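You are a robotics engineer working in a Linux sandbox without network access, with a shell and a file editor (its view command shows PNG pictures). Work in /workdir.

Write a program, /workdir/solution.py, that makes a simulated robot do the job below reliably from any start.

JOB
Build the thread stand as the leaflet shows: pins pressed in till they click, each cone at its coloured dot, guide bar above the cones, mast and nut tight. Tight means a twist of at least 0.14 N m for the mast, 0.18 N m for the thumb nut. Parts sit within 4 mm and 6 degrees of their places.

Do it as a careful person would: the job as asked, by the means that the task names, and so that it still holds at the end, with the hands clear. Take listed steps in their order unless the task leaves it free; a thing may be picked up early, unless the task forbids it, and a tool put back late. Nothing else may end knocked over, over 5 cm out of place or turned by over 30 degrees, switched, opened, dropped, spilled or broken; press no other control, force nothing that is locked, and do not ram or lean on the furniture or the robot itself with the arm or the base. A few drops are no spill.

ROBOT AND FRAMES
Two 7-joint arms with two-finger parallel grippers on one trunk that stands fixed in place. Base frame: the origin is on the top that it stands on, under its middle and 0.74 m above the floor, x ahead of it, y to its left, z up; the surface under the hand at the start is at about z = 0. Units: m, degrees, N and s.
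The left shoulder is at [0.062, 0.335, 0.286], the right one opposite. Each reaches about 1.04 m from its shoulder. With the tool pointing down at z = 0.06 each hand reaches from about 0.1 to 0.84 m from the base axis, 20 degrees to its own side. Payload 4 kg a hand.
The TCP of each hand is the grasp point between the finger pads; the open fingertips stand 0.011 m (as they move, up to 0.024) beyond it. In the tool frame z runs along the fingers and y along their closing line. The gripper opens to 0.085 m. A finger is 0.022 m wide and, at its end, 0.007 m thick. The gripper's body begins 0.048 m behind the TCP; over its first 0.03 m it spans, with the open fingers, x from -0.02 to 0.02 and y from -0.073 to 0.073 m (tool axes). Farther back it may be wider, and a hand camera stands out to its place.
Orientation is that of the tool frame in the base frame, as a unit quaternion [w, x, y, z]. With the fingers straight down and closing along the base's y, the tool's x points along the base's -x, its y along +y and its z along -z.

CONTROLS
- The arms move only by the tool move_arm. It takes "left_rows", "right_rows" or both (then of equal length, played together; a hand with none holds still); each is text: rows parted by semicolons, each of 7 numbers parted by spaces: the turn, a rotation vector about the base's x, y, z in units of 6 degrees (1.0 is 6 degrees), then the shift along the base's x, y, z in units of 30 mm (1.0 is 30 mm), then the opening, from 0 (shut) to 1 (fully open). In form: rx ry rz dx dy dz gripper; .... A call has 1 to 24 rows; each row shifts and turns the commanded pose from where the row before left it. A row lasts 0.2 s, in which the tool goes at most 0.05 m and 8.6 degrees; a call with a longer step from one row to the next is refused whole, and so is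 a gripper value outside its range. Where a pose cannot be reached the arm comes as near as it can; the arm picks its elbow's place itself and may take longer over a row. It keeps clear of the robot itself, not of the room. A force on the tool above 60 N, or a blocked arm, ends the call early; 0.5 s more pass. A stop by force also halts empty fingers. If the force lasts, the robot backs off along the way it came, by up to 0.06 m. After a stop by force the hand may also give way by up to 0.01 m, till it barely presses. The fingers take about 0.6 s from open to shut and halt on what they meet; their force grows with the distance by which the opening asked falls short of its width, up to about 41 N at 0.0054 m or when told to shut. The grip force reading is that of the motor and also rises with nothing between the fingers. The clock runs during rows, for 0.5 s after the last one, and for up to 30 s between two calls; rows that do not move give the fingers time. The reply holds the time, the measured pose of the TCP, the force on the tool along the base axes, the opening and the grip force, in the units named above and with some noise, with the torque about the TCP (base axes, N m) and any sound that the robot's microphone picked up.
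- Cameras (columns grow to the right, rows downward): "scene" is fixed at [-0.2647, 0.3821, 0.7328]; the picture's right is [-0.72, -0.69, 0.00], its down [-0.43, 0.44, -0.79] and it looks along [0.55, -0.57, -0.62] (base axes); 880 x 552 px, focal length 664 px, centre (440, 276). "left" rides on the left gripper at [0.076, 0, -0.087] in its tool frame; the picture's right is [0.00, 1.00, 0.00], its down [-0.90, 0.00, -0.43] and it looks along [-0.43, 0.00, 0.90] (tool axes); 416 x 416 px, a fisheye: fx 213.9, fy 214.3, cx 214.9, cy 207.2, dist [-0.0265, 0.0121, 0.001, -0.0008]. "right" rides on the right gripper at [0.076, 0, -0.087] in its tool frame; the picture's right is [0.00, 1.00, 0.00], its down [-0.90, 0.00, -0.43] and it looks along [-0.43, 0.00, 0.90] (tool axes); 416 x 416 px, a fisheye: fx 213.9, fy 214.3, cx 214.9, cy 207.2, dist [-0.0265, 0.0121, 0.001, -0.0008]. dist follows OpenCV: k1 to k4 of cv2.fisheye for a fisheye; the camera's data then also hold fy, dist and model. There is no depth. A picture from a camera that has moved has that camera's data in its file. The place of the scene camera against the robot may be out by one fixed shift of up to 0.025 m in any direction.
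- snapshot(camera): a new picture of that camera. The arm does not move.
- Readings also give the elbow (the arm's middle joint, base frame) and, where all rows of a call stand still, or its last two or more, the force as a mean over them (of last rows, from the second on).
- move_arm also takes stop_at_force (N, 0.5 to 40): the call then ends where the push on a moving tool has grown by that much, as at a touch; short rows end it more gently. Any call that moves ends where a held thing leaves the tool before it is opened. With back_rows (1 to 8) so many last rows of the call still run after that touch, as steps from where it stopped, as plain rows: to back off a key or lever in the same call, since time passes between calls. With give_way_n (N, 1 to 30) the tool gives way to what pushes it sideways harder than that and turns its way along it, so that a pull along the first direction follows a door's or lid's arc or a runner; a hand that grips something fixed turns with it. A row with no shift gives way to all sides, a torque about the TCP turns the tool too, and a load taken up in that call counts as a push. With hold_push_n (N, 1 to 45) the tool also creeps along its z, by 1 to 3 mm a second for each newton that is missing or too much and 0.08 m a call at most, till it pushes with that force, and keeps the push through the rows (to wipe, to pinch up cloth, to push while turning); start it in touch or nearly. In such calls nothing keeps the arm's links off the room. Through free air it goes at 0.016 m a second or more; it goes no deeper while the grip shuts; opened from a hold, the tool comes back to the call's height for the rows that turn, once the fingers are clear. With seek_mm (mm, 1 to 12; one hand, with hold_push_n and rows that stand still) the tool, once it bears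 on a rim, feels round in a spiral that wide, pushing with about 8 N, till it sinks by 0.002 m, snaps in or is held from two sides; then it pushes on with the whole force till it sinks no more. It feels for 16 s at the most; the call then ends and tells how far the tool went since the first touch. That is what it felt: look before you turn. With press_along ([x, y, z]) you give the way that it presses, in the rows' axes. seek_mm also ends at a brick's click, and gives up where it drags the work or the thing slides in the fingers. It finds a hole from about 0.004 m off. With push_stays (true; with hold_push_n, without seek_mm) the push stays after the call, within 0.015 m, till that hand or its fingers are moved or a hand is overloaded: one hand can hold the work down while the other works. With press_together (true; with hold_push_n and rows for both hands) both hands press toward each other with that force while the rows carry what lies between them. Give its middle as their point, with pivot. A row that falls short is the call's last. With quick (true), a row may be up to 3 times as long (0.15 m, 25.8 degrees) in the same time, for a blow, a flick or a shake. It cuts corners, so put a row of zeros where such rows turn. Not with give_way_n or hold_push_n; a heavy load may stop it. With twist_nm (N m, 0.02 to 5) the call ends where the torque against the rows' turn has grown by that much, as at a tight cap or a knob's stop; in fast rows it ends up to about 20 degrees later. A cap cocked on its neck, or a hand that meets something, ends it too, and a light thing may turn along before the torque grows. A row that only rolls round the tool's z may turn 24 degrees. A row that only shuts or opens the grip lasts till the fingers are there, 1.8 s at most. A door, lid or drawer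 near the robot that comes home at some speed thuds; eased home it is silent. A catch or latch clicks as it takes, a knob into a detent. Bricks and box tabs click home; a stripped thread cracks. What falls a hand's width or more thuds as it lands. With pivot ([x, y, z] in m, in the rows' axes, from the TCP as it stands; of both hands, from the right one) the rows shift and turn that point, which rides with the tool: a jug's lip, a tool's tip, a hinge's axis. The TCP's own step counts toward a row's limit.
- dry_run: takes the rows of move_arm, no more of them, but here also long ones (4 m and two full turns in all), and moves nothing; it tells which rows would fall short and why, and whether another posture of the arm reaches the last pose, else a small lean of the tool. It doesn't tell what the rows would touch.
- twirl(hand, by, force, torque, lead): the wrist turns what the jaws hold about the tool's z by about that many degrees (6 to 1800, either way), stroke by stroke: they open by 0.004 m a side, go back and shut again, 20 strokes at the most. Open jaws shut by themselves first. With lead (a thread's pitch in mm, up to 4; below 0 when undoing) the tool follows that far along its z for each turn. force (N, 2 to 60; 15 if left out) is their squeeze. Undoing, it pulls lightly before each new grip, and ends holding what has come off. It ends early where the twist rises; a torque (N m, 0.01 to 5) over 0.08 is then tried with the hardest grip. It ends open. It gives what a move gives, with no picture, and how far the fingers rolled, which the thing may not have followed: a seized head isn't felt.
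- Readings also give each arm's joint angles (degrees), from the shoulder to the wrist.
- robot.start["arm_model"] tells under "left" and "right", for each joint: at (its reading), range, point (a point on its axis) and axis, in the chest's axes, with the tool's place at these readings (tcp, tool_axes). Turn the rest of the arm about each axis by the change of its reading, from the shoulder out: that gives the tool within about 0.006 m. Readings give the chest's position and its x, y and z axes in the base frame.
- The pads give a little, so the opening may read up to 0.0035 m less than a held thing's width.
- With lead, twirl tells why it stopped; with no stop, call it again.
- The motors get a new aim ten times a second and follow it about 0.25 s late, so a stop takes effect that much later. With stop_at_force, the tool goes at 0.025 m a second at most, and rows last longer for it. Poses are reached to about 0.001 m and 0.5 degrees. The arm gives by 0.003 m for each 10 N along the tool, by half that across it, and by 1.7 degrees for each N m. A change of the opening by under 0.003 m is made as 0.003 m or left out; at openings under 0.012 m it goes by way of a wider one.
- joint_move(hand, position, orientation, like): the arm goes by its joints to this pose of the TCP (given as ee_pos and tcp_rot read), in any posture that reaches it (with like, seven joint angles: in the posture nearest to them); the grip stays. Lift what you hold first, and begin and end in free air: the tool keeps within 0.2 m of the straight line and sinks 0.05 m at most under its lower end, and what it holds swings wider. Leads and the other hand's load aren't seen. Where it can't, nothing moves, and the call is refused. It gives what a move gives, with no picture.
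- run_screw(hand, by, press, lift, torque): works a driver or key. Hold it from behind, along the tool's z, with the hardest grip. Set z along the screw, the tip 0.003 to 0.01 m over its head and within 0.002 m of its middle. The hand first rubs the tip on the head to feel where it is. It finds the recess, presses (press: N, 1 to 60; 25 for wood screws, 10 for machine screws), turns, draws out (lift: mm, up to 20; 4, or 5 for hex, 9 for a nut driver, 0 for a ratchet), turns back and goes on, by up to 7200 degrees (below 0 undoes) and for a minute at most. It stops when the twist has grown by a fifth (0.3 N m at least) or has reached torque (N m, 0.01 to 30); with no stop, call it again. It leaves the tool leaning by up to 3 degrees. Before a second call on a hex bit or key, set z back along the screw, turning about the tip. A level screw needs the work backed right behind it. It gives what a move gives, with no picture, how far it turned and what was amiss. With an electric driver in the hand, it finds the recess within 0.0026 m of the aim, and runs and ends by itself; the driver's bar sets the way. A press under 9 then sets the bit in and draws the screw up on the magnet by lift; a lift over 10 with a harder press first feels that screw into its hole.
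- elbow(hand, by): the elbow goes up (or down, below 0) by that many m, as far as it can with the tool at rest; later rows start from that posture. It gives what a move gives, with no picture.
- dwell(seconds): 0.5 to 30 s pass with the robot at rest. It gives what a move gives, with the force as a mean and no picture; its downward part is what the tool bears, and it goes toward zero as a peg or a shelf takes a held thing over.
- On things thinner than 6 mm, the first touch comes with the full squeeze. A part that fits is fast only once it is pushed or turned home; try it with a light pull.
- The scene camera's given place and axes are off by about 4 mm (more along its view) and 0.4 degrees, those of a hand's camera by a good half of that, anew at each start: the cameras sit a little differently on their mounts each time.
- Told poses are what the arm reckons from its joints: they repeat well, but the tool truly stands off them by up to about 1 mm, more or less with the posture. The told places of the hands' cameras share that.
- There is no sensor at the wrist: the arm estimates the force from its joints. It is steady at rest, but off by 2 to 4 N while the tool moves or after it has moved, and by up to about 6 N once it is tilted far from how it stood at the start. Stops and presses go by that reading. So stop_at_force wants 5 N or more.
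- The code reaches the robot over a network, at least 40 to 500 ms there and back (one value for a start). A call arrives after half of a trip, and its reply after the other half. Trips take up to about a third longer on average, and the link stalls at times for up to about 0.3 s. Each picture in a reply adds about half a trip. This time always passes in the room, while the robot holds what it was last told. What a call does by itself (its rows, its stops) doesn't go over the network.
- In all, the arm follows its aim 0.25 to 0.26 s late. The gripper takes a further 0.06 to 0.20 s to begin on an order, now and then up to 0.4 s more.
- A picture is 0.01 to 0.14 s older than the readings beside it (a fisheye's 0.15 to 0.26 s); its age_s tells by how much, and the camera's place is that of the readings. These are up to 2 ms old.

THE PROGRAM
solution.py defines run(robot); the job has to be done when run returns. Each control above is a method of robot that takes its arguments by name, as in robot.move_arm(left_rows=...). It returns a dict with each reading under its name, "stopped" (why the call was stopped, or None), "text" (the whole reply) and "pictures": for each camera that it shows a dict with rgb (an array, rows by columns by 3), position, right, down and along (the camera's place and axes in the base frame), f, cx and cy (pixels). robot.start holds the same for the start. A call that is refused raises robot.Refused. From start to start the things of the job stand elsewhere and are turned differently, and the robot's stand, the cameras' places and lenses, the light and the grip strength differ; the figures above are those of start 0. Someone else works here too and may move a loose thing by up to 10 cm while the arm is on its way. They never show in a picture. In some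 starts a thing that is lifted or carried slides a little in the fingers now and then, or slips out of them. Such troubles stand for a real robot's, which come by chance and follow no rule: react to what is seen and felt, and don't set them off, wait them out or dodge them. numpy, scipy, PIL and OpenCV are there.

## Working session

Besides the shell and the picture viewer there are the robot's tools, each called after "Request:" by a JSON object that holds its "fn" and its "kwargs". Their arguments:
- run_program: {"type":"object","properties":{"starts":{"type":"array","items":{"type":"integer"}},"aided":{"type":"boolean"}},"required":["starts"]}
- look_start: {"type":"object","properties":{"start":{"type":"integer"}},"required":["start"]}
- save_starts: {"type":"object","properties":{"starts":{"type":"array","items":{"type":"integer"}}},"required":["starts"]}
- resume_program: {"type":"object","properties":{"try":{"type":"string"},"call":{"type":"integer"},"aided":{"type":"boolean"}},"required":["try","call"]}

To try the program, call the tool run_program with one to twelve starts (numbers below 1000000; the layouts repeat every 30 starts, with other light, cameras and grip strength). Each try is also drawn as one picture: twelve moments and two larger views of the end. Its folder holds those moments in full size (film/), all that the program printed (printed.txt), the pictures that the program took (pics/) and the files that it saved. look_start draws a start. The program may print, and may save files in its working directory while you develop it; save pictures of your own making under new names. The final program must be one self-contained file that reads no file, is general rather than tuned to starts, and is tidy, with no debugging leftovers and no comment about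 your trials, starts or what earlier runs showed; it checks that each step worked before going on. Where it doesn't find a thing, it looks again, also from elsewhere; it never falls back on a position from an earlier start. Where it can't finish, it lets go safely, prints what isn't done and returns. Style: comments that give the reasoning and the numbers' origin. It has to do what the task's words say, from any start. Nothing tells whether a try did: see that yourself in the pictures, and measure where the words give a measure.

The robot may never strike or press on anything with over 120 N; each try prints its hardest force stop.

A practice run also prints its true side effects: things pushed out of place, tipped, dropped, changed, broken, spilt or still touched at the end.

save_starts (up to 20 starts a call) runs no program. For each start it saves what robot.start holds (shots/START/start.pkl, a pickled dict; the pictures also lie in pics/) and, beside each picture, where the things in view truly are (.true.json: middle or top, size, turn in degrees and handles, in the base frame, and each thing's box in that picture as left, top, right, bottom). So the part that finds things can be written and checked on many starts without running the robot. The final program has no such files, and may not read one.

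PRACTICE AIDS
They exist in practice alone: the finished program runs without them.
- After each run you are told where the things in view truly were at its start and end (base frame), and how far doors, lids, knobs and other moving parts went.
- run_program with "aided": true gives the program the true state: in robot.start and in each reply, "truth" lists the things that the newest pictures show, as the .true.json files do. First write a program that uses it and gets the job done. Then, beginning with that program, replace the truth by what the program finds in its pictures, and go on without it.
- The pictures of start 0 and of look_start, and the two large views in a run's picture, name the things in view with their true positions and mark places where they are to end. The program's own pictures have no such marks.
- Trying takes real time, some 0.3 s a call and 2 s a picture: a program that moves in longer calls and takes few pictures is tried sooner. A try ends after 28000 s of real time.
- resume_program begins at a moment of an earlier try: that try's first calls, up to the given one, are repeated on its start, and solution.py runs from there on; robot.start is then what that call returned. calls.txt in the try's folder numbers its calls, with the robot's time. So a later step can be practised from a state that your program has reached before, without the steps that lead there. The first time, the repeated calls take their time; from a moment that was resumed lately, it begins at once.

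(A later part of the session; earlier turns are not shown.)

```bash
cd /workdir && cat src/c_view.py src/d_fit.py
```

```text
# ---------------------------------------------------------------- pictures

# Colours as log ratios to the table's wood, which takes out light and colour cast:
# (green, red over green, blue over green). Measured on the parts in the hand cameras' pictures.
COLOURS = {'wood': (0, 0, 0), 'white': (0.55, -0.21, 0.26), 'grey': (0, -0.18, 0.22),
           'black': (-0.9, -0.19, 0.22), 'purple': (-0.2, 0.04, 0.6), 'red': (-1.1, 0.8, -0.05),
           'yellow': (-0.3, 0.08, -0.9), 'green': (-0.6, -0.53, -0.3), 'blue': (-0.9, -0.37, 0.62)}
CAMERA_IN_TOOL = np.array([0.076, 0, -0.087])
LENS_CIRCLE = 228        # pixels from the centre; beyond it the fisheye's picture is black


def sample(image, pixels):
    """Interpolated values of an image at pixels of any shape."""
    flat = pixels.reshape(-1, 2).astype(np.float32)
    rows = np.resize(flat, (len(flat) // 1000 + 1, 1000, 2))    # remap wants a map under 32768 wide
    values = cv2.remap(image, rows, None, cv2.INTER_LINEAR)
    return values.reshape((-1,) + image.shape[2:])[:len(flat)].reshape(pixels.shape[:-1] + image.shape[2:])


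def table_grid(low, high, step):
    """Points at z = 0, in rows along x and columns along y."""
    x, y = np.meshgrid(np.arange(low[0], high[0], step), np.arange(low[1], high[1], step), indexing='ij')
    return np.stack([x, y, np.zeros_like(x)], -1)


class Camera:
    """What is learnt about a hand's camera: how it sits on its mount, and how it shows the wood."""

    def __init__(self):
        self.mount = np.zeros(6)
        self.wood = None

    @property
    def poor(self):
        """Whether its colour cast is so strong that a channel clips or drowns in the grain."""
        return self.wood is not None and self.wood.max() > 4 * self.wood.min()

    def learn_wood(self, views):
        self.wood = np.median(np.concatenate([view.table_pixels() for view in views]), 0).astype(float)
        # Where a channel clips on the wood, its level follows from the gripper's neutral palm.
        palm = np.mean([view.rgb[375:405, 180:250] for view in views], (0, 1, 2))
        _, red, blue = COLOURS['black']
        from_palm = self.wood[1] * palm / palm[1] * np.exp([-red, 0, -blue])
        self.wood = np.where(self.wood > 245, np.maximum(from_palm, self.wood), self.wood)


class View:
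    """One picture of a hand's fisheye camera, with the pose and opening of that hand."""

    def __init__(self, camera, picture, tcp, tool, width):
        self.camera, self.rgb = camera, picture['rgb']
        self.tcp, self.tool, self.width = tcp, tool, width
        self.focal = np.array([picture['f'], picture['fy']])
        self.middle = np.array([picture['cx'], picture['cy']])
        self.dist = np.asarray(picture['dist'])
        self.told_place = np.asarray(picture['position'], float)
        axes = np.column_stack([picture['right'], picture['down'], picture['along']])
        self.told_axes = Rotation.from_matrix(axes).as_matrix()
        self.set_mount(camera.mount)

    def set_mount(self, mount):
        """Corrects the told camera pose by a shift and a rotation vector in the camera's axes."""
        self.place = self.told_place + self.told_axes @ mount[:3]
        self.axes = self.told_axes @ Rotation.from_rotvec(mount[3:]).as_matrix()

    def stretch(self, angle):
        square, k = angle * angle, self.dist
        return 1 + square * (k[0] + square * (k[1] + square * (k[2] + square * k[3])))

    def project(self, points):
        local = (points - self.place) @ self.axes
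        off_axis = np.maximum(np.hypot(local[..., 0], local[..., 1]), 1e-9)
        angle = np.minimum(np.arctan2(off_axis, local[..., 2]), 1.5)
        scale = angle * self.stretch(angle) / off_axis
        return local[..., :2] * scale[..., None] * self.focal + self.middle

    def ray(self, pixels):
        flat = (np.asarray(pixels, float) - self.middle) / self.focal
        angle = radius = np.maximum(norm(flat), 1e-9)
        for _ in range(4):
            angle = radius / self.stretch(angle)
        sideways = flat * (np.sin(angle) / radius)[..., None]
        return np.concatenate([sideways, np.cos(angle)[..., None]], -1) @ self.axes.T

    @cached_property
    def free_depth(self):
        """For each pixel, how far its ray goes before it meets the robot; 0 outside the lens."""
        pixels = np.dstack(np.meshgrid(np.arange(self.rgb.shape[1]), np.arange(self.rgb.shape[0])))
        rays = self.ray(pixels)
        balls = hand_balls(self.width)
        balls = balls[balls[:, 2] > -0.09]
        balls[:, :3] = placed(balls, self.tcp, self.tool)
        depth = np.full(pixels.shape[:2], 9.0, np.float32)
        for *centre, radius in [*balls, *trunk_balls()]:
            centre = centre - self.place
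            along = rays @ centre
            chord = (radius + 0.0015) ** 2 - (centre @ centre - along ** 2)
            hit = (chord > 0) & (along > 0)
            depth[hit] = np.minimum(depth[hit], along[hit] - np.sqrt(chord[hit]))
        depth[norm(pixels - self.middle) > LENS_CIRCLE] = 0
        depth[:3] = depth[-3:] = depth[:, :3] = depth[:, -3:] = 0
        return depth

    def shows(self, points):
        return sample(self.free_depth, self.project(points)) > norm(points - self.place)

    def table_pixels(self):
        """Pixels of the table in front of the robot, most of which are bare wood."""
        points = table_grid((0.08, -0.45), (0.45, 0.25), 0.01)
        return sample(self.rgb, self.project(points[self.shows(points)]))

    @cached_property
    def colours(self):
        """For each name in COLOURS, how likely each pixel has that colour."""
        image = cv2.GaussianBlur(self.rgb.astype(np.float32), (0, 0), 0.7) + 1
        logs, grain = np.log(image), (1.5 / image[..., ::2]) ** 2
        costs = []
        for name, (light, red, blue) in COLOURS.items():
            plain = np.float32(np.log(self.camera.wood + 1) + light + [red, 0, blue])
            brighter = logs[..., 1] - plain[1]
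            brighter[(image[..., 1] > 250) & (brighter < 0)] = 0
            # Shadow darkens a pixel but keeps its tint, as far as no channel is clipped.
            error = logs - np.minimum(plain + brighter[..., None], np.float32(np.log(256)))
            shadow = {'wood': 0.6, 'white': 0.25, 'grey': 0.25}.get(name, 0.45)
            variance = np.float32(0.07 + 0.2 * np.hypot(red, blue)) ** 2 + grain
            tint = (error[..., ::2] - error[..., 1:2]) ** 2 / variance + np.log(variance)
            costs.append((brighter / np.where(brighter > 0, 0.25, shadow)) ** 2 + tint.sum(-1))
        odds = np.exp((np.min(costs, 0) - costs) / 2)
        return dict(zip(COLOURS, (odds / odds.sum(0)).astype(np.float32)))

    @cached_property
    def tint(self):
        """How much bluer than the wood each pixel is: about 0.16 on steel, 0 on wood, its shadows and holes."""
        red, green, blue = cv2.split(cv2.GaussianBlur(self.rgb / self.camera.wood, (0, 0), 0.7).astype(np.float32))
        # Where red clips, green has to stand in for it, with half the difference.
        warm, gain = (green, 2) if self.camera.wood[0] > 245 else (red, 1)
        return gain * (blue - warm) / (blue + warm + 0.5)

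    def paint(self, part):
        """How much each pixel looks like this part."""
        if part.kind in STEEL:
            return np.clip(self.tint / 0.16, 0, 1)
        return sum(self.colours[name] for name in part.kind.paint or [part.colour])

    @cached_property
    def slopes(self):
        """Each channel's gradient along the columns and the rows, in units of the wood's brightness."""
        image = cv2.GaussianBlur(self.rgb / self.camera.wood, (0, 0), 0.8).astype(np.float32)
        return [cv2.Sobel(image, -1, *order, ksize=1, scale=0.5) for order in ((1, 0), (0, 1))]
# ---------------------------------------------------------------- fitting edges

EDGE_POINTS = 8          # points to an edge


def circle_edges(radius, centre, arcs=4):
    """A level circle as arcs; an edge is an array of points x (place, direction) x 3."""
    angle = (np.arange(arcs * EDGE_POINTS) + 0.5) * 2 * np.pi / (arcs * EDGE_POINTS)
    cos, sin, zero = np.cos(angle), np.sin(angle), 0 * angle
    places = centre + radius * np.column_stack([cos, sin, zero])
    return np.stack([places, np.column_stack([-sin, cos, zero])], 1).reshape(arcs, EDGE_POINTS, 2, 3)


def line_edges(start, end, pieces=1):
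    start, end = np.asarray(start, float), np.asarray(end, float)
    share = (np.arange(pieces * EDGE_POINTS)[:, None] + 0.5) / (pieces * EDGE_POINTS)
    places = start + share * (end - start)
    return np.stack([places, unit(end - start) + 0 * places], 1).reshape(pieces, EDGE_POINTS, 2, 3)


def moved_edges(edges, origin, frame):
    edges = edges @ frame.T
    edges[:, :, 0] += origin
    return edges


def edge_scorer(view, edges, hidden=False):
    """A function that rates how well the picture has these edges at other places.

    An edge counts by the mean colour step across it, whatever its sign. The square root keeps one
    strong edge from outweighing the rest. It takes the edges' points as (trials x edges x points x 3).
    """
    points, directions = edges[:, :, 0], edges[:, :, 1]
    along = unit(view.project(points + 1e-4 * directions) - view.project(points))
    weight = (view.shows(points) & ~hidden) / EDGE_POINTS
    across = [(along[..., 1] * weight)[..., None], (-along[..., 0] * weight)[..., None]]

    def score(trials):
        pixels = view.project(trials)
        step = sum(sample(slope, pixels) * normal for slope, normal in zip(view.slopes, across))
        return np.sqrt(norm(step.sum(-2)) * weight.sum(-1)).sum(-1) / max(weight.sum(), 1)
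    return score


def climb(score, spans, steps):
    """The best offsets within +-spans on a grid of these steps, refined to a ninth of a step."""
    spans, steps = np.asarray(spans, float), np.asarray(steps, float)
    best = np.zeros(len(spans))
    for _ in range(3):
        axes = [np.arange(-count, count + 1) * step for count, step in zip(np.round(spans / steps), steps)]
        trials = best + np.stack(np.meshgrid(*axes), -1).reshape(-1, len(spans))
        scores = np.concatenate([score(part) for part in np.array_split(trials, len(trials) // 500 + 1)])
        best = trials[scores.argmax()]
        spans, steps = np.where(spans > 0, steps * 2 / 3, 0), steps / 3
    return best, scores.max()


def hidden_by(view, edges, solids):
    """Which of the edges' points lie behind one of the solids."""
    points = edges[:, :, 0, None]
    sight = unit(view.place - points)
    hidden = np.zeros(edges.shape[:2], bool)
    for solid in solids:
        # Each line of sight is probed every 2 mm where it passes the solid.
        size = norm(solid.half)
        along = ((solid.centre - points) * sight).sum(-1) + np.arange(-size, size, 0.002)
        hidden |= ((solid.distance(points + sight * along[..., None]) < -0.0005) & (along > 0.002)).any(-1)
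    return hidden


def fit_level(views, edges_in, middle, span, twist=0.0, solids=()):
    """The level shift and the turn about middle that best lay the edges_in(view) onto the views.

    Returns these and their score. Edges behind the solids do not count, and of two places that fit
    about equally well the nearer one wins.
    """
    models = [edges_in(view) for view in views]
    scorers = [edge_scorer(view, edges, hidden_by(view, edges, solids)) for view, edges in zip(views, models)]
    pixel = min(norm(middle - view.place) / view.focal[0] for view in views)
    reach = max(norm(edges[:, :, 0] - middle).max() for edges in models)

    def score(trials):
        frames = np.swapaxes(turn('z', trials[:, 2]), 1, 2)[:, None]
        middles = (middle + trials * LEVEL)[:, None, None]
        return np.mean([scorer((edges[:, :, 0] - middle) @ frames + middles) for scorer, edges in zip(scorers, models)],
                       0) - 0.03 * norm(trials / [span, span, twist or 1]) ** 2
    found, best = climb(score, [span, span, twist], [pixel, pixel, np.degrees(pixel / reach)])
    note(views, models, middle, found, best, solids)  # dev
    return found * LEVEL, found[2], best


def part_edges(view, part):
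    """A part's rims, and the outlines of its long cylinders as this camera sees them."""
    edges = [circle_edges(radius, height * UP) for radius, height in part.kind.rims]
    if part.kind is BAR:
        corners = np.array([[1, 1, 2], [-1, 1, 2], [-1, -1, 2], [1, -1, 2]]) * BAR_HALF
        edges += [circle_edges(0.0025, [along, 0, BAR.height], 2) for along in SOCKETS]
        edges += [line_edges(corners[i - 1], corners[i], 4 if i % 2 else 1) for i in range(4)]
    if part.kind in (MAST, PIN):
        side = unit(np.cross(UP, (view.place - part.foot) @ part.frame))
        edges += [line_edges(sign * radius * side + max(low, 0.025) * UP, sign * radius * side + high * UP,
                             1 + int((high - low) / 0.04))
                  for radius, low, high in part.kind.body if high > 0.025 for sign in (-1, 1)]
    return moved_edges(np.concatenate(edges), part.foot, part.frame)


def pin_top_contrast(view, tops):
    """How much a grey disc of a pin's width stands out at each of these places."""
    def ring(radius):
        return sample(view.tint, view.project(tops[..., None, :] + circle_edges(radius, 0, 2)[:, :, 0].reshape(-1, 3)))
    return ((ring(0.0015) + ring(0.003)) / 2 - ring(0.0055)).mean(-1)


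def fit_part(view, part, span, solids=()):
    """The part where the view shows it, within span of where it is thought to be; and the score."""
    if part.kind is PIN:
        # The block's empty holes have stronger edges than a pin's top, but not its tint.
        top = part.at(UP * PIN.height)
        shift, _c = climb(lambda trials: pin_top_contrast(view, top + trials), [span, span, 0], [0.0007] * 3)
        dbg('tint', _c)  # dev
        part, span = Part(PIN, part.foot + shift, part.frame), 0.0015
    shift, twist, score = fit_level([view], lambda view: part_edges(view, part), part.at(UP * part.kind.height),
                                    span, 2.0 if part.kind is BAR else 0.0, [*part.solids(), *solids])
    return Part(part.kind, part.foot + shift, turn('z', twist) @ part.frame, part.colour), score


# ---------------------------------------------------------------- fitting silhouettes

def silhouette(view, part, corner, size):
    """Where a square window of the picture would show the part's paint."""
    if part.kind is BAR:
        pieces = [(np.array(list(itertools.product((-1, 1), (-1, 1), (0, 2)))) * BAR_HALF, True)]
    else:
        # From the far end to the near one, so that a cone's white foot and top cover its thread.
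        eye = (view.place - part.foot) @ part.frame[:, 2]
        pieces = [(np.concatenate([circle_edges(radius, end * UP, 2)[:, :, 0] for end in (low, high)]).reshape(-1, 3),
                   part.kind is not CONE or 0 < low < high < CONE.height)
                  for radius, low, high in sorted(part.kind.body, key=lambda piece: -abs(np.mean(piece[1:]) - eye))]
    mask = np.zeros((3 * size, 3 * size), np.uint8)
    for points, painted in pieces:
        pixels = 3 * (view.project(part.at(points)) - corner) + 1
        cv2.fillConvexPoly(mask, cv2.convexHull(np.round(pixels).astype(np.int32)), int(painted))
    return cv2.resize(np.float32(mask), (size, size), interpolation=cv2.INTER_AREA)


def painted_share(view, part):
    """How much of the place where the part should be has its paint; 0 if the view does not show it."""
    mask = silhouette(view, part, 0, len(view.rgb)) * (view.free_depth > norm(part.middle - view.place))
    return (mask * view.paint(part)).sum() / (mask.sum() + 20)


def fit_silhouette(views, part, span):
    """The score and the part at its best level shift: the paint just inside its outline, less that outside."""
    matches = []
    for view in views:
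        radius = np.hypot(part.kind.height / 2, max(piece[0] for piece in part.kind.body))
        half = int(1.2 * view.focal[0] * radius / norm(part.middle - view.place)) + 8
        mask = silhouette(view, part, view.project(part.middle) - half, 2 * half + 1)
        band = mask - cv2.GaussianBlur(mask, (0, 0), 3)
        matches.append(cv2.filter2D(view.paint(part), -1, 2 * band / (np.abs(band).sum() + 1e-6)))

    def score(shifts):
        return np.mean([sample(match, view.project(part.middle + shifts)) for view, match in zip(views, matches)], 0)
    shift, best = climb(score, [span, span, 0], [0.0015] * 3)
    return best, part.carried(shift)


def fit_pose(views, part):
    """The score and the pose, upright or fallen, in which the views show this part near its place."""
    def best_of(spot, poses, span):
        return max((fit_silhouette(views, part.resting(spot, *pose), span) for pose in poses), key=lambda fit: fit[0])

    fits = []
    for tilt in part.kind.falls if part.kind in STEEL else (0, *part.kind.falls):
        step = 5 if part.kind in STEEL else 15
        yaws = np.arange(0, 360, step) if tilt % 180 else [0]
        rough = best_of(part.middle, [(tilt, yaw) for yaw in yaws], 0.012 + part.kind.height / 8)[1]
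        yaws = rough.yaw + np.linspace(-0.6, 0.6, 9) * step if tilt % 180 else [0]
        fits.append(best_of(rough.middle, [(tilt, yaw) for yaw in yaws], 0.003))
    dbg('pose', part.kind.name, [(round(p.tilt), round(p.yaw), round(float(s), 2)) for s, p in fits])  # dev
    return max(fits, key=lambda fit: fit[0])


# ---------------------------------------------------------------- calibrating a camera

def ring_edges(view, centre, half_width):
    """Both sides of a bright ring of 6.2 mm radius; blur keeps them at least 1.2 pixels from its middle."""
    half_width = max(half_width, 1.2 * norm(centre - view.place) / view.focal[0])
    return np.concatenate([circle_edges(0.0062 + side * half_width, centre, 2) for side in (-1, 1)])


def dot_edges(view, centre):
    return ring_edges(view, centre, 0.0009)


def socket_edges(view, centre):
    return ring_edges(view, centre, 0.002)


def fit_base(views, base, span, parts, solids=()):
    """The base where the views show it, by its marks, its outline and the parts on it; and the score."""
    corners = [base.at(x * BASE_HALF[0], y * BASE_HALF[1], BASE_TOP) for x, y in ((1, 1), (-1, 1), (-1, -1), (1, -1))]
    outline = [line_edges(corners[i - 1], corners[i], 3 if i % 2 else 2) for i in range(4)]

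    def edges_in(view):
        return np.concatenate(outline + [dot_edges(view, base.at(along, DOT_SIDE, BASE_TOP)) for along in SOCKETS]
                              + [socket_edges(view, base.at(along, 0, SOCKET_TOP)) for along in SOCKETS]
                              + [part_edges(view, part) for part in parts if part.kind not in (PIN, BAR)])
    solids = [*solids, *(solid for part in parts for solid in part.solids())]
    shift, twist, score = fit_level(views, edges_in, base.middle, span, np.degrees(span / BASE_HALF[0]), solids)
    return Base(base.middle + shift, base.yaw + twist), score


def calibrate(camera, stations, base):
    """Finds the camera's mount from the base's dots and sockets; returns the base as it then sees it.

    A station is a list of views that differ only by the last joint's roll, so they share the
    arm's own small error of up to 1 mm, which is solved for alongside.
    """
    marks = [(dot_edges, (along, DOT_SIDE, BASE_TOP)) for along in SOCKETS]
    marks += [(socket_edges, (along, 0, SOCKET_TOP)) for along in SOCKETS]
    sightings = []
    for number, views in enumerate(stations):
        for view in views:
            seen = [(edges(view, base.at(*mark)), mark) for edges, mark in marks]
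            seen = [(edges, mark) for edges, mark in seen if view.shows(edges[:, :, 0]).all()
                    and norm(base.at(*mark) - view.place) < 0.45]
            if len(seen) < 3:
                continue
            # The whole pattern is laid on first, so that no mark is taken for its neighbour.
            common = fit_level([view], lambda _: np.concatenate([edges for edges, _ in seen]), base.middle, 0.012)[0]
            for edges, mark in seen:
                edges = moved_edges(edges, common, np.eye(3))
                shift, _, score = fit_level([view], lambda _: edges, base.at(*mark), 0.003)
                if score > 0.25:
                    sightings.append((number, view, mark, view.project(base.at(*mark) + common + shift)))
    if len(sightings) < 20:
        raise Trouble("too few of the base's marks are in view to calibrate the camera")

    def residuals(unknowns):
        mount, errors = unknowns[:6], unknowns[9:].reshape(-1, 6)
        trial = Base(np.append(unknowns[6:8], 0), unknowns[8])
        for view in itertools.chain(*stations):
            view.set_mount(mount)
        misses = []
        for number, view, mark, pixel in sightings:
            point = trial.at(*mark)
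            point = point + errors[number, :3] + np.cross(errors[number, 3:], point - view.tcp)
            misses.append((view.project(point) - pixel) / 0.2)
        # The priors are the errors' stated sizes: 2.5 mm and 0.3 degrees for the mount.
        priors = [mount / np.repeat([0.0025, 0.005], 3), (errors / np.repeat([5e-4, 1e-3], 3)).ravel()]
        return np.concatenate(misses + priors)
    start = np.r_[camera.mount, base.middle[:2], base.yaw, np.zeros(6 * len(stations))]
    fit = least_squares(residuals, start, loss='soft_l1', x_scale='jac', ftol=1e-4)
    misses = norm(residuals(fit.x)[:2 * len(sightings)].reshape(-1, 2)) * 0.2
    dbg('calib', len(sightings), 'miss', np.percentile(misses, [50, 90, 100]).round(2), 'mount', (fit.x[:3] * 1000).round(2), np.degrees(fit.x[3:6]).round(2), 'base', fit.x[6:9], 'err', (fit.x[9:].reshape(-1, 6)[:2] * 1000).round(1).tolist())  # dev
    if np.median(misses) > 0.7:
        raise Trouble('the views of the base do not agree with each other')
    camera.mount = fit.x[:6]
    return Base(np.append(fit.x[6:8], 0), fit.x[8])
```

```bash
cd /workdir && cat src/d2_find.py
```

```text
# ---------------------------------------------------------------- finding the parts

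MAP_STEP = 0.002
MAP = table_grid((-0.08, -0.8), (0.66, 0.54), MAP_STEP)      # all of the table that the hands reach


class TableMap:
    """The colours of several views, laid onto levels above the table.

    A thing is sharp on the level of its own height, and a smear on the others.
    """

    def __init__(self, views):
        self.views, self.levels = views, {}

    def blend(self, image_of, height, treat=lambda layer: layer):
        """The mean of the views' images on that level, each treated there; the near views count most."""
        if height not in self.levels:
            points = MAP + height * UP
            self.levels[height] = [
                (view.project(points).astype(np.float32),
                 np.float32(view.shows(points) / norm(points - view.place) ** 6 / (10 if view.camera.poor else 1)))
                for view in self.views]
        level = self.levels[height]
        total = sum(treat(sample(image_of(view), pixels)) * weight for view, (pixels, weight) in zip(self.views, level))
        return total / (sum(weight for _, weight in level) + 1)

    def mean(self, names, height):
        return self.blend(lambda view: sum(view.colours[name] for name in names), height)

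    def steel_tops(self, radius, height, holder):
        """Up to 1 where all near views have a grey disc at that height, above a wooden holder.

        Upright steel mirrors the table, so only its level top shows. It has to stand out on all
        sides, which edges and lines do not.
        """
        around = shape(lambda x, y: abs(np.hypot(x, y) - 1.6 * radius - 0.0032) < 0.0013, 1.6 * radius + 0.005)

        def contrast(tint):
            disc = ring_share(tint, 0, 0.6 * radius)
            return np.clip((disc - cv2.dilate(disc, around)) / 0.06, 0, 1)

        def greyness(tint):
            return np.log(np.clip(ring_share(tint, 0, 0.6 * radius) / 0.1, 0.1, 1))
        return (self.blend(lambda view: view.tint, height, contrast)
                * np.exp(self.blend(lambda view: view.tint, height, greyness))
                * ring_share(self.mean(('wood', 'yellow'), holder), radius + 0.004, radius + 0.014))


def shape(inside, size):
    offsets = np.arange(-round(size / MAP_STEP), round(size / MAP_STEP) + 1) * MAP_STEP
    return inside(offsets[:, None], offsets[None, :]).astype(np.uint8)


def share(image, inside, size):
    """The image's mean over the shape inside(x, y) around each place."""
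    kernel = shape(inside, size).astype(np.float32)
    return cv2.filter2D(image, -1, kernel / kernel.sum(), borderType=cv2.BORDER_REPLICATE)


def ring_share(image, inner, outer):
    return share(image, lambda x, y: (np.hypot(x, y) >= inner) & (np.hypot(x, y) <= outer), outer)


def best_turned(rate, yaws):
    """The score, place and yaw where rate(share_of) is highest; share_of takes shapes in the turned axes."""
    best = (-np.inf, None, None)
    for yaw in yaws:
        cos, sin = np.cos(np.radians(yaw)), np.sin(np.radians(yaw))
        scores = rate(lambda image, inside, size: share(
            image, lambda x, y: inside(x * cos + y * sin, y * cos - x * sin), size))
        if scores.max() > best[0]:
            best = (scores.max(), MAP.reshape(-1, 3)[scores.argmax()].copy(), yaw)
    return best


def find_oblong(image, half, rim):
    """Score, middle and yaw of an oblong of that colour, with a rim that is not."""
    def within(grow):
        return lambda u, v: (abs(u) <= half[0] + grow) & (abs(v) <= half[1] + grow)

    def beside(u, v):
        return within(rim)(u, v) & (abs(v) > half[1] + 0.004)

    def beyond(u, v):
        return (abs(v) <= half[1]) & (abs(u) > half[0] + 0.002) & (abs(u) <= half[0] + rim)

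    def rate(share_of):
        size = np.hypot(half[0] + rim, half[1] + rim)
        return share_of(image, within(-0.002), size) * (
            1 - share_of(image, beside, size)) * (1 - 0.5 * share_of(image, beyond, size))
    rough = best_turned(rate, np.arange(0, 180, 4.0))[2]
    return best_turned(rate, rough + np.arange(-2.5, 2.6, 0.5))


def find_base(views):
    """The base, with its dots on the side that DOT_SIDE names; None if it is not in the views."""
    score, middle, yaw = find_oblong(TableMap(views).mean(('purple', 'blue'), BASE_TOP), BASE_HALF, 0.016)
    dbg('base', score, middle, yaw)  # dev
    if score < 0.45:
        return None

    def dot_score(base):
        dots = [base.at(along, DOT_SIDE, BASE_TOP) for along in SOCKETS]
        return sum(fit_level([view], lambda _: dot_edges(view, dot), dot, 0.005)[2] for view in views for dot in dots)
    return max((Base(middle, wrap(yaw + half_turn)) for half_turn in (0, 180)), key=dot_score)


def read_dots(views, base):
    """The colour of each socket's dot: the order of the four colours that fits the close views best."""
    tints = []
    for along in SOCKETS:
        centre = base.at(along, DOT_SIDE, BASE_TOP)
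        points = circle_edges(0.002, centre)[:, :, 0].reshape(-1, 3)
        logs = np.median([np.log((sample(view.rgb, view.project(points)).mean(0) + 1) / view.camera.wood)
                          for view in views if view.shows(points).all()], 0)
        tints.append(logs[::2] - logs[1])
    return min(itertools.permutations(CONE_COLOURS), key=lambda order: sum(
        norm(tint - COLOURS[name][1:]) ** 2 for tint, name in zip(tints, order)))


def find_leaflet(table):
    """Middle and yaw of the leaflet's lower edge: paper beyond it, wood before it and at its ends.

    The purple view from above, in its lower right corner, tells it from mats and other tables.
    """
    paper = 1 - table.mean(('wood', 'yellow'), 0.0)
    white, purple = table.mean(('white', 'grey'), 0.0), table.mean(('purple', 'blue'), 0.0)

    def rate(share_of):
        def band(image, near, far, right, left):
            return share_of(image, lambda u, v: (u > near) & (u < far) & (v > right) & (v < left), 0.25)
        half = LEAFLET_HALF
        ends = band(paper, 0, 0.016, half + 0.004, half + 0.03) + band(paper, 0, 0.016, -half - 0.03, -half - 0.004)
        return (band(paper, 0.002, 0.02, -half, half) * (1 - band(paper, -0.016, -0.002, -half, half)) * (1 - ends / 4)
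                * np.minimum(1, 2 * band(white, 0.002, 0.04, 0, half))
                * np.minimum(1, 4 * band(purple, 0.01, 0.06, -0.19, -0.03)))
    score, middle, yaw = best_turned(rate, np.arange(-20, 21, 2.0))
    dbg('leaflet', score, middle, yaw)  # dev
    return (middle, yaw) if score > 0.3 else None


def peaks(scores, count, least, apart=0.025):
    """Up to count places with a score of at least least, no nearer to each other than apart."""
    scores, found = scores.copy(), []
    while len(found) < count and scores.max() >= least:
        found.append(MAP.reshape(-1, 3)[scores.argmax()].copy())
        dbg('   peak', float(scores.max()), found[-1][:2])  # dev
        scores[norm(MAP - found[-1]) < apart] = 0
    dbg('   next', float(scores.max()), MAP.reshape(-1, 3)[scores.argmax()][:2])  # dev
    return found


def score_at(scores, place):
    return scores[norm(MAP - place) < 0.004].max(initial=0)


def clear_of(solids, margin=0.008):
    """Where on the map none of the solids is near the table."""
    clear = np.ones(MAP.shape[:2], np.float32)
    for solid in solids:
        clear[solid.distance(MAP + 0.006 * UP) < margin] = 0
    return clear


def near_holders(holders):
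    """Steel needs more evidence off its holder, and much more beyond the 10 cm that someone may move it."""
    return 1 - 0.4 * clear_of(holders, 0.0) - 0.5 * clear_of(holders, 0.1) if holders else 1


def find_mast(table, trust):
    """Many things make a grey disc in one view: the best spots are tried against the mast's outline."""
    tops = table.steel_tops(MAST.width / 2, MAST_FOOT + MAST.rims[0][1], MAST_FOOT) * trust
    best = (0.15, [])
    for place in peaks(tops, 12, 0.2):
        mast = Part(MAST, place + MAST_FOOT * UP)
        top = mast.at(UP * MAST.rims[0][1])
        views = sorted((view for view in table.views if view.shows(top[None])[0]),
                       key=lambda view: norm(view.place - top) * (1.5 if view.camera.poor else 1))[:4]
        if len(views) > 1:
            shift, _, outline = fit_level(views, lambda view: part_edges(view, mast), top, 0.008, 0, mast.solids())
            ring = circle_edges(0.008, top + shift)[:, :, 0]
            grey = np.mean([np.clip(sample(view.tint, view.project(ring)).mean() / 0.1, 0, 1) for view in views])
            score = outline * grey * score_at(tops, place)
            dbg('   mast', score, outline, grey, place)  # dev
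            if score > best[0]:
                best = (score, [mast.carried(shift)])
    return best[1]


def find_pins(table, trust, count):
    """The pins that stand in their block: the best row of four holes is found, then the pins in it."""
    tops = table.steel_tops(PIN.width / 2, PIN_FOOT + PIN.height, BLOCK_TOP) * trust
    holes = (np.arange(4) - 1.5) * PIN_SPACING
    near = np.sqrt(cv2.dilate(tops * (tops > 0.15), np.ones((3, 3), np.uint8)))
    _, middle, yaw = best_turned(lambda share_of: share_of(
        near, lambda u, v: np.hypot(abs(u[..., None] - holes).min(-1), v) < 0.0015, 0.08), np.arange(0, 180, 2.0))
    row = np.min([norm(MAP - middle - hole * turn('z', yaw)[:, 0]) for hole in holes], 0) < 0.006
    dbg('pin row', middle, yaw)  # dev
    return [Part(PIN, place + PIN_FOOT * UP) for place in peaks(tops * row, count, 0.15)]


def find_standing(table, wanted, trust, holders):
    """The loose parts that stand upright.

    wanted counts them by kind and colour; trust is a map of how likely a place is to hold a part.
    """
    parts, trust = [], trust.copy()

    def take(found):
        parts.extend(found)
        trust[:] *= clear_of([solid for part in found for solid in part.solids()])

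    def take_best(kind, scores, least, colour=''):
        dbg(kind.name, colour)  # dev
        take([Part(kind, place, colour=colour) for place in peaks(scores * trust, wanted[kind, colour], least)])

    black = table.mean(('black',), 0.01)
    if wanted[BAR, '']:
        score, middle, yaw = find_oblong(black * (trust > 0), BAR_HALF, 0.014)
        dbg('bar', score, middle, yaw)  # dev
        take([Part(BAR, middle, turn('z', yaw))] if score > 0.4 else [])
    top = table.mean(('white', 'grey'), CONE.height)
    top = ring_share(top, 0.006, 0.011) * (1 - ring_share(top, 0.017, 0.022))
    for colour in CONE_COLOURS:
        take_best(CONE, top * np.minimum(1, 3 * ring_share(table.mean((colour,), 0.025), 0, 0.019)), 0.15, colour)
    white = table.mean(('white', 'grey'), SEAT.height)
    take_best(SEAT, ring_share(white, 0.012, 0.021) * (1 - ring_share(white, 0.029, 0.036))
              * (1 - ring_share(white, 0, 0.006)), 0.2)
    take_best(CAP, ring_share(black, 0, 0.012) * (1 - ring_share(black, 0.021, 0.027)) ** 3, 0.3)
    brass = table.mean(('yellow',), 0.01)
    take_best(NUT, ring_share(brass, 0.004, 0.011) * (1 - ring_share(brass, 0.019, 0.025)) ** 3
              * ring_share(1 - table.mean(('white',), 0.0), 0.019, 0.03), 0.3)
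    if wanted[MAST, '']:
        take(find_mast(table, trust * near_holders([solid for solid in holders if solid.round])))
    if wanted[PIN, '']:
        blocks = [solid for solid in holders if not solid.round]
        take(find_pins(table, trust * near_holders(blocks), wanted[PIN, '']))
    return parts


def lead(table, part, trust):
    """The likeliest place of a missing part like this one, however it may lie on the wood; or None."""
    kind = part.kind
    radius, half = max(piece[0] for piece in kind.body), kind.height / 2
    paint = table.blend(lambda view: view.paint(part), min(radius, half + 0.003))

    def line(share_of):
        """High where a line stands out on both sides, which an edge does not."""
        def strip(low, high):
            return share_of(paint, lambda u, v: (abs(u) < half - 0.008) & (v > low) & (v < high), half + 0.01)
        return trust * (strip(-0.003, 0.003) - np.maximum(strip(radius + 0.002, radius + 0.008),
                                                          strip(-radius - 0.008, -radius - 0.002)))
    if kind in STEEL:
        score, place, _ = best_turned(line, np.arange(0, 180, 4.0))
        dbg('   line', score, place)  # dev
        return place if score > 0.1 else None
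    size = np.hypot(radius, half)
    blobs = (ring_share(paint, 0, 0.7 * radius) * (1 - ring_share(paint, size + 0.004, size + 0.01)) ** 2
             * ring_share(table.mean(('wood', 'yellow'), 0.0), size + 0.01, size + 0.04))
    return next(iter(peaks(trust * blobs, 1, 0.1)), None)
```

```bash
cd /workdir && cat src/e_arm.py src/f_plan.py
```

```text
# ---------------------------------------------------------------- one arm

ROW_SHIFT, ROW_TURN = 0.03, 6.0      # the units of move_arm's rows
MOST_ROWS = 24
PARKED = np.array([0, -10, 0, 55, 0, 80, 0.0])   # whole forearm and hand above 0.7 m


class Arm:
    """Keeps one arm's readings and its commanded pose, from which move_arm's rows count."""

    def __init__(self, robot, name):
        self.robot, self.name = robot, name
        self.camera = Camera()
        self.heard = False    # whether a click has sounded since this was last cleared
        self.held = None      # the part in the fingers, in the tool's frame
        self.source = None    # where it stood, and the column in which it was picked up
        self.read(robot.start if name + '_ee_pos' in robot.start else robot.dwell(seconds=0.5))
        self.opening = min(self.width, FULL_OPENING)
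        self.aim_here()
        self.ceiling = self.tcp[2]      # the top of the column that it works in

    def read(self, reply):
        w, x, y, z = reply[self.name + '_tcp_rot']
        self.tool = Rotation.from_quat([x, y, z, w]).as_matrix()
        self.tcp = np.array(reply[self.name + '_ee_pos'], float)
        self.joints = np.array(reply[self.name + '_joint angles'], float)
        self.force = np.array(reply[self.name + '_wrist_force'], float)
        self.width = reply[self.name + '_width']
        self.stopped, self.text = reply.get('stopped') or '', reply.get('text', '')

    def aim_here(self):
        self.aim, self.aim_tool = self.tcp.copy(), self.tool.copy()

    def call(self, control, **arguments):
        self.read(getattr(self.robot, control)(**arguments))
        self.heard |= bool(re.search(r'heard:.*(snap|click)', self.text))
        if self.stopped:
            self.aim_here()
        slipped = 'left the tool' in self.stopped
        if slipped:
            # The closing fingers may catch the part again by its top: their width then tells.
            self.read(self.robot.dwell(seconds=1.5))
        if self.held and self.width < 0.003:
            self.held = None
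            raise Trouble('the part slipped out of the fingers')
        if self.held and slipped:
            raise Trouble('the part slipped in the fingers')

    def row(self, shift=(0, 0, 0), rotation=(0, 0, 0)):
        numbers = [*np.divide(rotation, ROW_TURN), *np.divide(shift, ROW_SHIFT),
                   self.opening / FULL_OPENING]
        return ' '.join(f'{number:.5f}' for number in numbers)

    def rows_to(self, tcp, tool, step):
        rotation = Rotation.from_matrix(tool @ self.aim_tool.T).as_rotvec(degrees=True)
        count = int(max(1, np.ceil(norm(tcp - self.aim) / step), np.ceil(norm(rotation) / 8)))
        return [self.row((tcp - self.aim) / count, rotation / count)] * count

    def play(self, rows, **options):
        self.call('move_arm', **{self.name + '_rows': ';'.join(rows)}, **options)

    def glide(self, tcp, tool=None, step=0.04, **options):
        """Moves in a straight line. False where a touch ended the move early."""
        tcp = np.array(tcp, float)
        tool = self.aim_tool if tool is None else tool
        rows = self.rows_to(tcp, tool, step)
        for first in range(0, len(rows), MOST_ROWS):
            self.play(rows[first:first + MOST_ROWS], **options)
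            if self.stopped:
                return False
        self.aim, self.aim_tool = tcp, tool
        return True

    def go(self, tcp, tool=None, step=0.04):
        """A straight move through free air that has to arrive."""
        force = self.force
        for _ in range(3):
            if not self.glide(tcp, tool, step):
                raise Trouble(f'the {self.name} arm was stopped: {self.stopped}')
            if norm(self.tcp - tcp) < 0.003:
                return
            if norm(self.force) > max(norm(force), 10):
                break
            # After a press the commanded pose lies deeper than the hand: start again from here.
            tool = self.aim_tool
            self.aim_here()
        raise Trouble(f'the {self.name} arm does not reach {np.round(tcp, 3)}')

    def feel_down(self, depth, step=0.0025):
        """Goes down by depth, or till it touches something. True where it touched.

        The force reading wanders by up to 4 N, so 6 N count as a touch; as it can also jump, a touch
        has to come twice. A stop is 0.25 s late: at 2.5 mm a row that adds 3 mm of give, or 10 N.
        """
        floor = self.aim[2] - depth
        return not any(self.glide([*self.aim[:2], floor], step=step, stop_at_force=6) for _ in range(2))

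    def reach_down(self, depth):
        if self.feel_down(depth, step=0.004):
            raise Trouble('the fingers met something on their way down')

    def press(self, travel):
        """Pushes down in steps of 2 mm, or 7 N, till it clicks, has gone that far or pushes with 45 N."""
        floor = self.tcp[2] - travel
        for _ in range(16):
            if self.heard or self.tcp[2] < floor or norm(self.force) > 45:
                break
            self.glide(self.aim - 0.002 * UP)
            dbg('press', self.tcp[2], self.force, self.heard)  # dev

    def withdraw(self, step=0.04):
        """Goes back up the column that it is in."""
        if self.aim[2] < self.ceiling - 0.001:
            self.go([*self.aim[:2], self.ceiling], step=step)

    @property
    def parked(self):
        return np.abs(self.joints - PARKED)[:6].max() < 5

    @property
    def load(self):
        return self.held.carried(self.tcp, self.tool)

    def can_go(self, tcp, tool=None):
        rows = self.rows_to(np.array(tcp), self.aim_tool if tool is None else tool, 0.04)
        return 'fall short' not in self.robot.dry_run(**{self.name + '_rows': ';'.join(rows)})['text']

    def set_opening(self, opening):
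        self.opening = float(np.clip(opening, 0, FULL_OPENING))
        self.play([self.row()])

    def swing(self, joints, tcp=None, tool=None, splits=2):
        """Goes by the joints to that posture; a swing that is refused is made in two halves."""
        if tcp is None:
            tcp, tool = forward(self.name, joints)[2:]
        x, y, z, w = Rotation.from_matrix(tool).as_quat()
        try:
            self.call('joint_move', hand=self.name, position=tcp.tolist(),
                      orientation=[w, x, y, z], like=np.round(joints, 1).tolist())
        except self.robot.Refused as refusal:
            if not splits:
                raise Trouble(f'the {self.name} arm cannot swing there: {refusal}') from None
            self.swing((self.joints + joints) / 2, splits=splits - 1)
            self.swing(joints, tcp, tool, splits - 1)
        if self.stopped:
            raise Trouble(f'the {self.name} arm was stopped: {self.stopped}')
        self.aim, self.aim_tool = tcp.copy(), tool

    def look(self):
        """A picture at rest: it is up to 0.26 s old, so the arm first stands still for longer."""
        self.call('dwell', seconds=0.5)
        picture = self.robot.snapshot(camera=self.name)['pictures'][self.name]
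        _v = View(self.camera, picture, self.tcp, self.tool, self.width); _v.k = len(_pics) - 1; return _v  # dev
        return View(self.camera, picture, self.tcp, self.tool, self.width)
# ---------------------------------------------------------------- planning

YAWS = np.arange(0, 360, 6.0)
SWIVELS = np.array([0, -15, 15, -30, 30, -50, 50.0])
TRAVEL_HEIGHT = 0.22      # fingertips and loads travel above the finished stand's 0.194 m
FINGER_ROOM = 0.005       # between each open finger and its part; more would meet the mast
FINGER_ROOMS = ((FINGER_ROOM, 0), (0.0025, 80))      # with their costs: less will do in a tight place
LOOK_HEIGHT = 0.06        # from this far above its pin, a held cone no longer hides the pin's top
PIN_SLIDE = 0.008         # a pin may slide this far in the fingers while it is pressed
TABLE = box([0.3, 0, -0.5], (2, 2, 0.5))


@dataclass
class Room:
    """Obstacles: those whose place is known, and those that are placed on the safe side."""
    firm: list
    vague: list


@dataclass
class Grip:
    """A way to pick a part up."""
    held: Part           # the part in the tool's frame
    lean: float          # of the tool
    yaws: np.ndarray     # that the tool may have
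    width: float
    opening: float
    cost: float

    @property
    def open_hand(self):
        return hand_balls(self.opening, self.width)


def in_hand(part, width, lean, tilt, point, depth):
    """A tilted part in the frame of a leaning tool.

    The part's given point lies on the pads' middle line, depth above the fingertips' lower corners.
    """
    to_tips = (depth - FINGER_HALF_WIDTH * abs(np.sin(np.radians(lean)))) / np.cos(np.radians(lean))
    frame = tool_frame(0, lean - tilt).T
    return Part(part.kind, (fingertip(width) - to_tips) * UP - frame @ point, frame, part.colour)


def upright_lean(held):
    """The tool's lean at which the part that it holds is upright."""
    return np.degrees(np.arctan2(held.frame[0, 2], -held.frame[2, 2]))


def lowest_tip(width, tool):
    """The height of the fingertips' lower corners above the TCP."""
    return fingertip(width) * tool[2, 2] - FINGER_HALF_WIDTH * abs(tool[2, 0])


def headroom(held, tool):
    """How far the hand rises from its grip till the fingertips are above the part."""
    return held.carried(0, tool).span[1] - lowest_tip(held.kind.width, tool) + 0.004


def standing_grips(part, leans):
    """The best first. The bar may also be held off its middle, where that is hemmed in."""
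    kind = part.kind
    offsets = (0, 0.026, -0.026, 0.06, -0.06, 0.09, -0.09) if kind is BAR else (0,)
    yaws = part.yaw + np.array([0, 180]) if kind is BAR else YAWS
    for (room, cost), offset, (rank, lean) in itertools.product(FINGER_ROOMS, offsets, enumerate(leans)):
        held = in_hand(part, kind.width, lean, 0, [offset, 0, kind.mid], kind.mid - kind.low)
        yield Grip(held, lean, yaws, kind.width, kind.width + 2 * room,
                   cost + rank * (16 if kind in STEEL else 6) + 800 * abs(offset))


def fallen_grips(part):
    """Across the axis, with the tool leaning along it; the camera may be on either side."""
    for (room, cost), (rank, hold), lean, side in itertools.product(
            FINGER_ROOMS, enumerate(part.kind.holds), range(-40, 61, 10), (1, -1)):
        width = 2 * next(radius for radius, _, high in part.kind.body if hold <= high)
        # The fingertips stop 2 mm above the table, or 1 mm for the thin pin.
        depth = np.clip(part.at(hold * UP)[2] - 0.002, 0.003, 0.014)
        held = in_hand(part, width, lean, side * part.tilt, hold * UP, depth)
        yaws = YAWS if part.tilt > 170 else np.array([part.yaw + 90 - 90 * side])
        balls = hand_balls(width)
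        if clearance(balls[:, :3], balls[:, 3], held.solids()) > -0.0035:      # only the pads meet the part
            yield Grip(held, lean, yaws, width, width + 2 * room, cost + 10 * rank + 0.3 * abs(lean))


def fitting_grips(part):
    """The grips with which the part can go straight to its place."""
    if not part.fallen:
        return list(standing_grips(part, part.kind.leans))
    # The thin steel parts would not stand on the table; the others are stood up there first.
    return [grip for grip in fallen_grips(part) if part.kind in STEEL and -52 < upright_lean(grip.held) < 82]


def crowding(gap, least, enough):
    """A cost that is 0 for a gap that is enough, 100 for the least one, and infinite below that."""
    return np.where(gap < least, np.inf, 100 * np.clip((enough - gap) / (enough - least), 0, 1) ** 2)


def hand_cost(balls, tcps, tools, room):
    centres, radii = placed(balls, tcps, tools), balls[:, 3]
    behind_fingers = balls[:, 2] < -0.03
    return (crowding(clearance(centres, radii, room.firm), 0.0, 0.02)
            + crowding(clearance(centres, radii, room.vague), -0.01, 0.02)
            + crowding((centres[..., 2] - radii)[..., behind_fingers].min(-1), 0.004, 0.014))


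def link_gap(hand, joints, balls, room):
    """How far the links stay from the room, and the hand from its own upper arm."""
    elbow, _, tcp, tool = forward(hand, joints)
    upper = (elbow - shoulder(hand))[..., None, :]
    balls = balls[balls[:, 3] > 0.015]
    offsets = placed(balls, tcp, tool) - shoulder(hand)
    along = np.clip((offsets * upper).sum(-1, keepdims=True) / UPPER_ARM ** 2, 0.2, 1)
    own = (norm(offsets - along * upper) - balls[:, 3] - 0.045).min(-1)
    return np.minimum(own, clearance(*link_balls(hand, joints), [TABLE, *room.firm, *room.vague]))


@dataclass
class Column:
    """A posture in which an arm goes straight down from the top to its work, and up again."""
    hand: str
    top: np.ndarray
    tool: np.ndarray
    joints: np.ndarray
    cost: float


def columns(hand, tcps, tools, rises, balls, room, extra_cost=0.0):
    """All workable columns over these poses of the TCP; rises are the least and the wanted height."""
    least, wanted = rises[0], max(rises)
    heights = np.union1d(np.linspace(0, least, 2 + int(least / 0.025)),
                         np.linspace(least, wanted, 2 + int((wanted - least) / 0.04)))
    path = tcps[:, None] + heights[:, None] * UP
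    cost = hand_cost(balls, path, tools[:, None], room)
    extra_cost = np.broadcast_to(extra_cost, len(tcps))
    workable = np.flatnonzero(cost[:, heights <= least].max(1) + extra_cost < np.inf)
    pose, swivel, flip = (grid.ravel() for grid in np.meshgrid(workable, SWIVELS, [0, 1]))
    joints = inverse(hand, path[pose], tools[pose, None], swivel[:, None], flip[:, None])
    # A jump between neighbouring heights is a joint that would have to pass its end or a singularity.
    jump = np.abs(np.diff(joints, axis=1, prepend=joints[:, :1])).max(-1) > 25
    cost = (cost[pose] + crowding(joint_margin(joints), 3, 20) + crowding(np.abs(joints[..., 5]), 8, 25)
            + np.where(jump, np.inf, 0))
    kept = np.flatnonzero(cost[:, heights <= least].max(1) < np.inf)
    if len(kept):
        cost[kept] += crowding(link_gap(hand, joints[kept], balls, room), 0.0, 0.05)
    # A column costs as much as its worst height, and more the lower it ends.
    cost = np.maximum.accumulate(cost, 1) + np.where(heights < least, np.inf, 500 * (wanted - heights))
    top = cost.argmin(1)
    cost = cost.min(1) + extra_cost[pose] + 0.8 * abs(swivel) + 15 * flip
    return [Column(hand, path[pose[i], top[i]], tools[pose[i]], joints[i, top[i]], cost[i])
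            for i in np.flatnonzero(cost < np.inf)]


def view_columns(hand, place, yaw, room, extra_cost=0.0):
    """Poses that have the camera at this place, with the tool upright and at about this yaw."""
    turned = np.arange(-90, 91, 15)
    tools = tool_frame(yaw + turned)
    return columns(hand, place - tools @ CAMERA_IN_TOOL, tools, (0, 0), hand_balls(FULL_OPENING), room,
                   extra_cost + 0.6 * abs(turned))


def pick_columns(hand, part, grip, room):
    tools = tool_frame(grip.yaws, grip.lean)
    rises = (0.09, TRAVEL_HEIGHT - part.span[0])
    return columns(hand, part.foot - tools @ grip.held.foot, tools, rises, grip.open_hand, room)


def place_columns(hand, target, held, room):
    """The fingers open only at the bottom; on the way up they close again, to pass the mast."""
    kind = target.kind
    tools = tool_frame(target.yaw + (np.array([0, 180]) if kind is BAR else YAWS), upright_lean(held))
    tcps = target.foot - tools @ held.foot - (PIN_SLIDE if kind is PIN else 0) * UP
    opened = tcps[:, None] + np.linspace(0, headroom(held, tools[0]), 3)[:, None] * UP
    open_hand = hand_balls(kind.width + 2 * FINGER_ROOM, kind.width)
    opening_cost = 0.5 * hand_cost(open_hand, opened, tools[:, None], room).max(1)
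    rises = (kind.entry + LOOK_HEIGHT - kind.home, TRAVEL_HEIGHT - kind.home)
    return columns(hand, tcps, tools, rises, hand_balls(kind.width), room, opening_cost)


def rest_columns(hand, grip, lean, spots, room):
    """Columns that set the held part on the table at one of the spots, with the tool at this lean."""
    tools = np.repeat(tool_frame(YAWS[::3], lean), len(spots), 0)
    height = -min(grip.held.carried(0, tools[0]).span[0], lowest_tip(grip.width, tools[0]))
    tcps = (np.resize(spots, (len(tools), 3)) - tools @ grip.held.middle) * LEVEL + height * UP
    load = grip.held.balls()
    hemmed_in = crowding(clearance(placed(load, tcps, tools), load[:, 3], room.firm + room.vague), 0.01, 0.06)
    return columns(hand, tcps, tools, (0.09, TRAVEL_HEIGHT), grip.open_hand, room, hemmed_in)


def twirl_columns(hand, target, grip, stroke, room):
    """Upright columns from which the open hand can roll by stroke degrees; clockwise is positive."""
    kind, sense = target.kind, int(np.sign(stroke))
    tools = tool_frame(YAWS)
    tcps = target.foot - tools @ grip.held.foot
    around = hand_cost(hand_balls(kind.width + 0.012, kind.width), tcps, tools, room)
    swept = np.max([np.roll(around, sense * turned) for turned in range(int(abs(stroke) / YAWS[1]) + 3)], 0)
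    found = columns(hand, tcps, tools, (0.05, TRAVEL_HEIGHT - kind.home - kind.low), grip.open_hand, room, swept)
    # Tightening turns the last joint toward its end on the arm's own side: it starts well short of that.
    return [column for column in found if -135 < sense * SIDE[hand] * column.joints[6] < max(-60, 130 - abs(stroke))]


def swing_cost(start, end):
    """The joints move together at about 20 degrees a second: 2 for each second."""
    return 0.1 * np.abs(start - end).max(-1)


def route(hand, start, goal, balls, room):
    """Postures by which the arm swings to the goal with these balls, the hand and its load, kept clear."""
    def gaps(joints):
        """The least gaps, in all of these postures, to the firm things and to the vague ones."""
        centres = placed(balls, *forward(hand, joints)[2:])
        firm = np.minimum(clearance(centres, balls[:, 3], [TABLE, *room.firm]), link_gap(hand, joints, balls, room))
        return np.array([firm.min(), clearance(centres, balls[:, 3], room.vague).min()])

    def clear(first, last):
        return all(gaps(np.linspace(first, last, 3 + int(np.abs(first - last).max() / 4))) > needed)

    # 25 mm covers the error of the arm's model; an end that is tighter than that has to be accepted.
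    needed = np.minimum([0.025, 0.01], gaps(np.array([start, goal])) - [0.004, 0.01])
    if clear(start, goal):
        return [goal]
    random = np.random.default_rng(0)
    for shares in ((0.5,), (0.15, 0.85)):
        for spread in (8, 15, 30):
            for _ in range(40):
                vias = [np.clip(start + share * (goal - start) + random.normal(0, spread, 7),
                                JOINT_LOW + 8, JOINT_HIGH - 8) for share in shares]
                stops = [start, *vias, goal]
                if all(gaps(np.array(vias)) > needed) and all(map(clear, stops, stops[1:])):
                    return stops[1:]
    raise Trouble(f'the {hand} arm finds no clear way')
```

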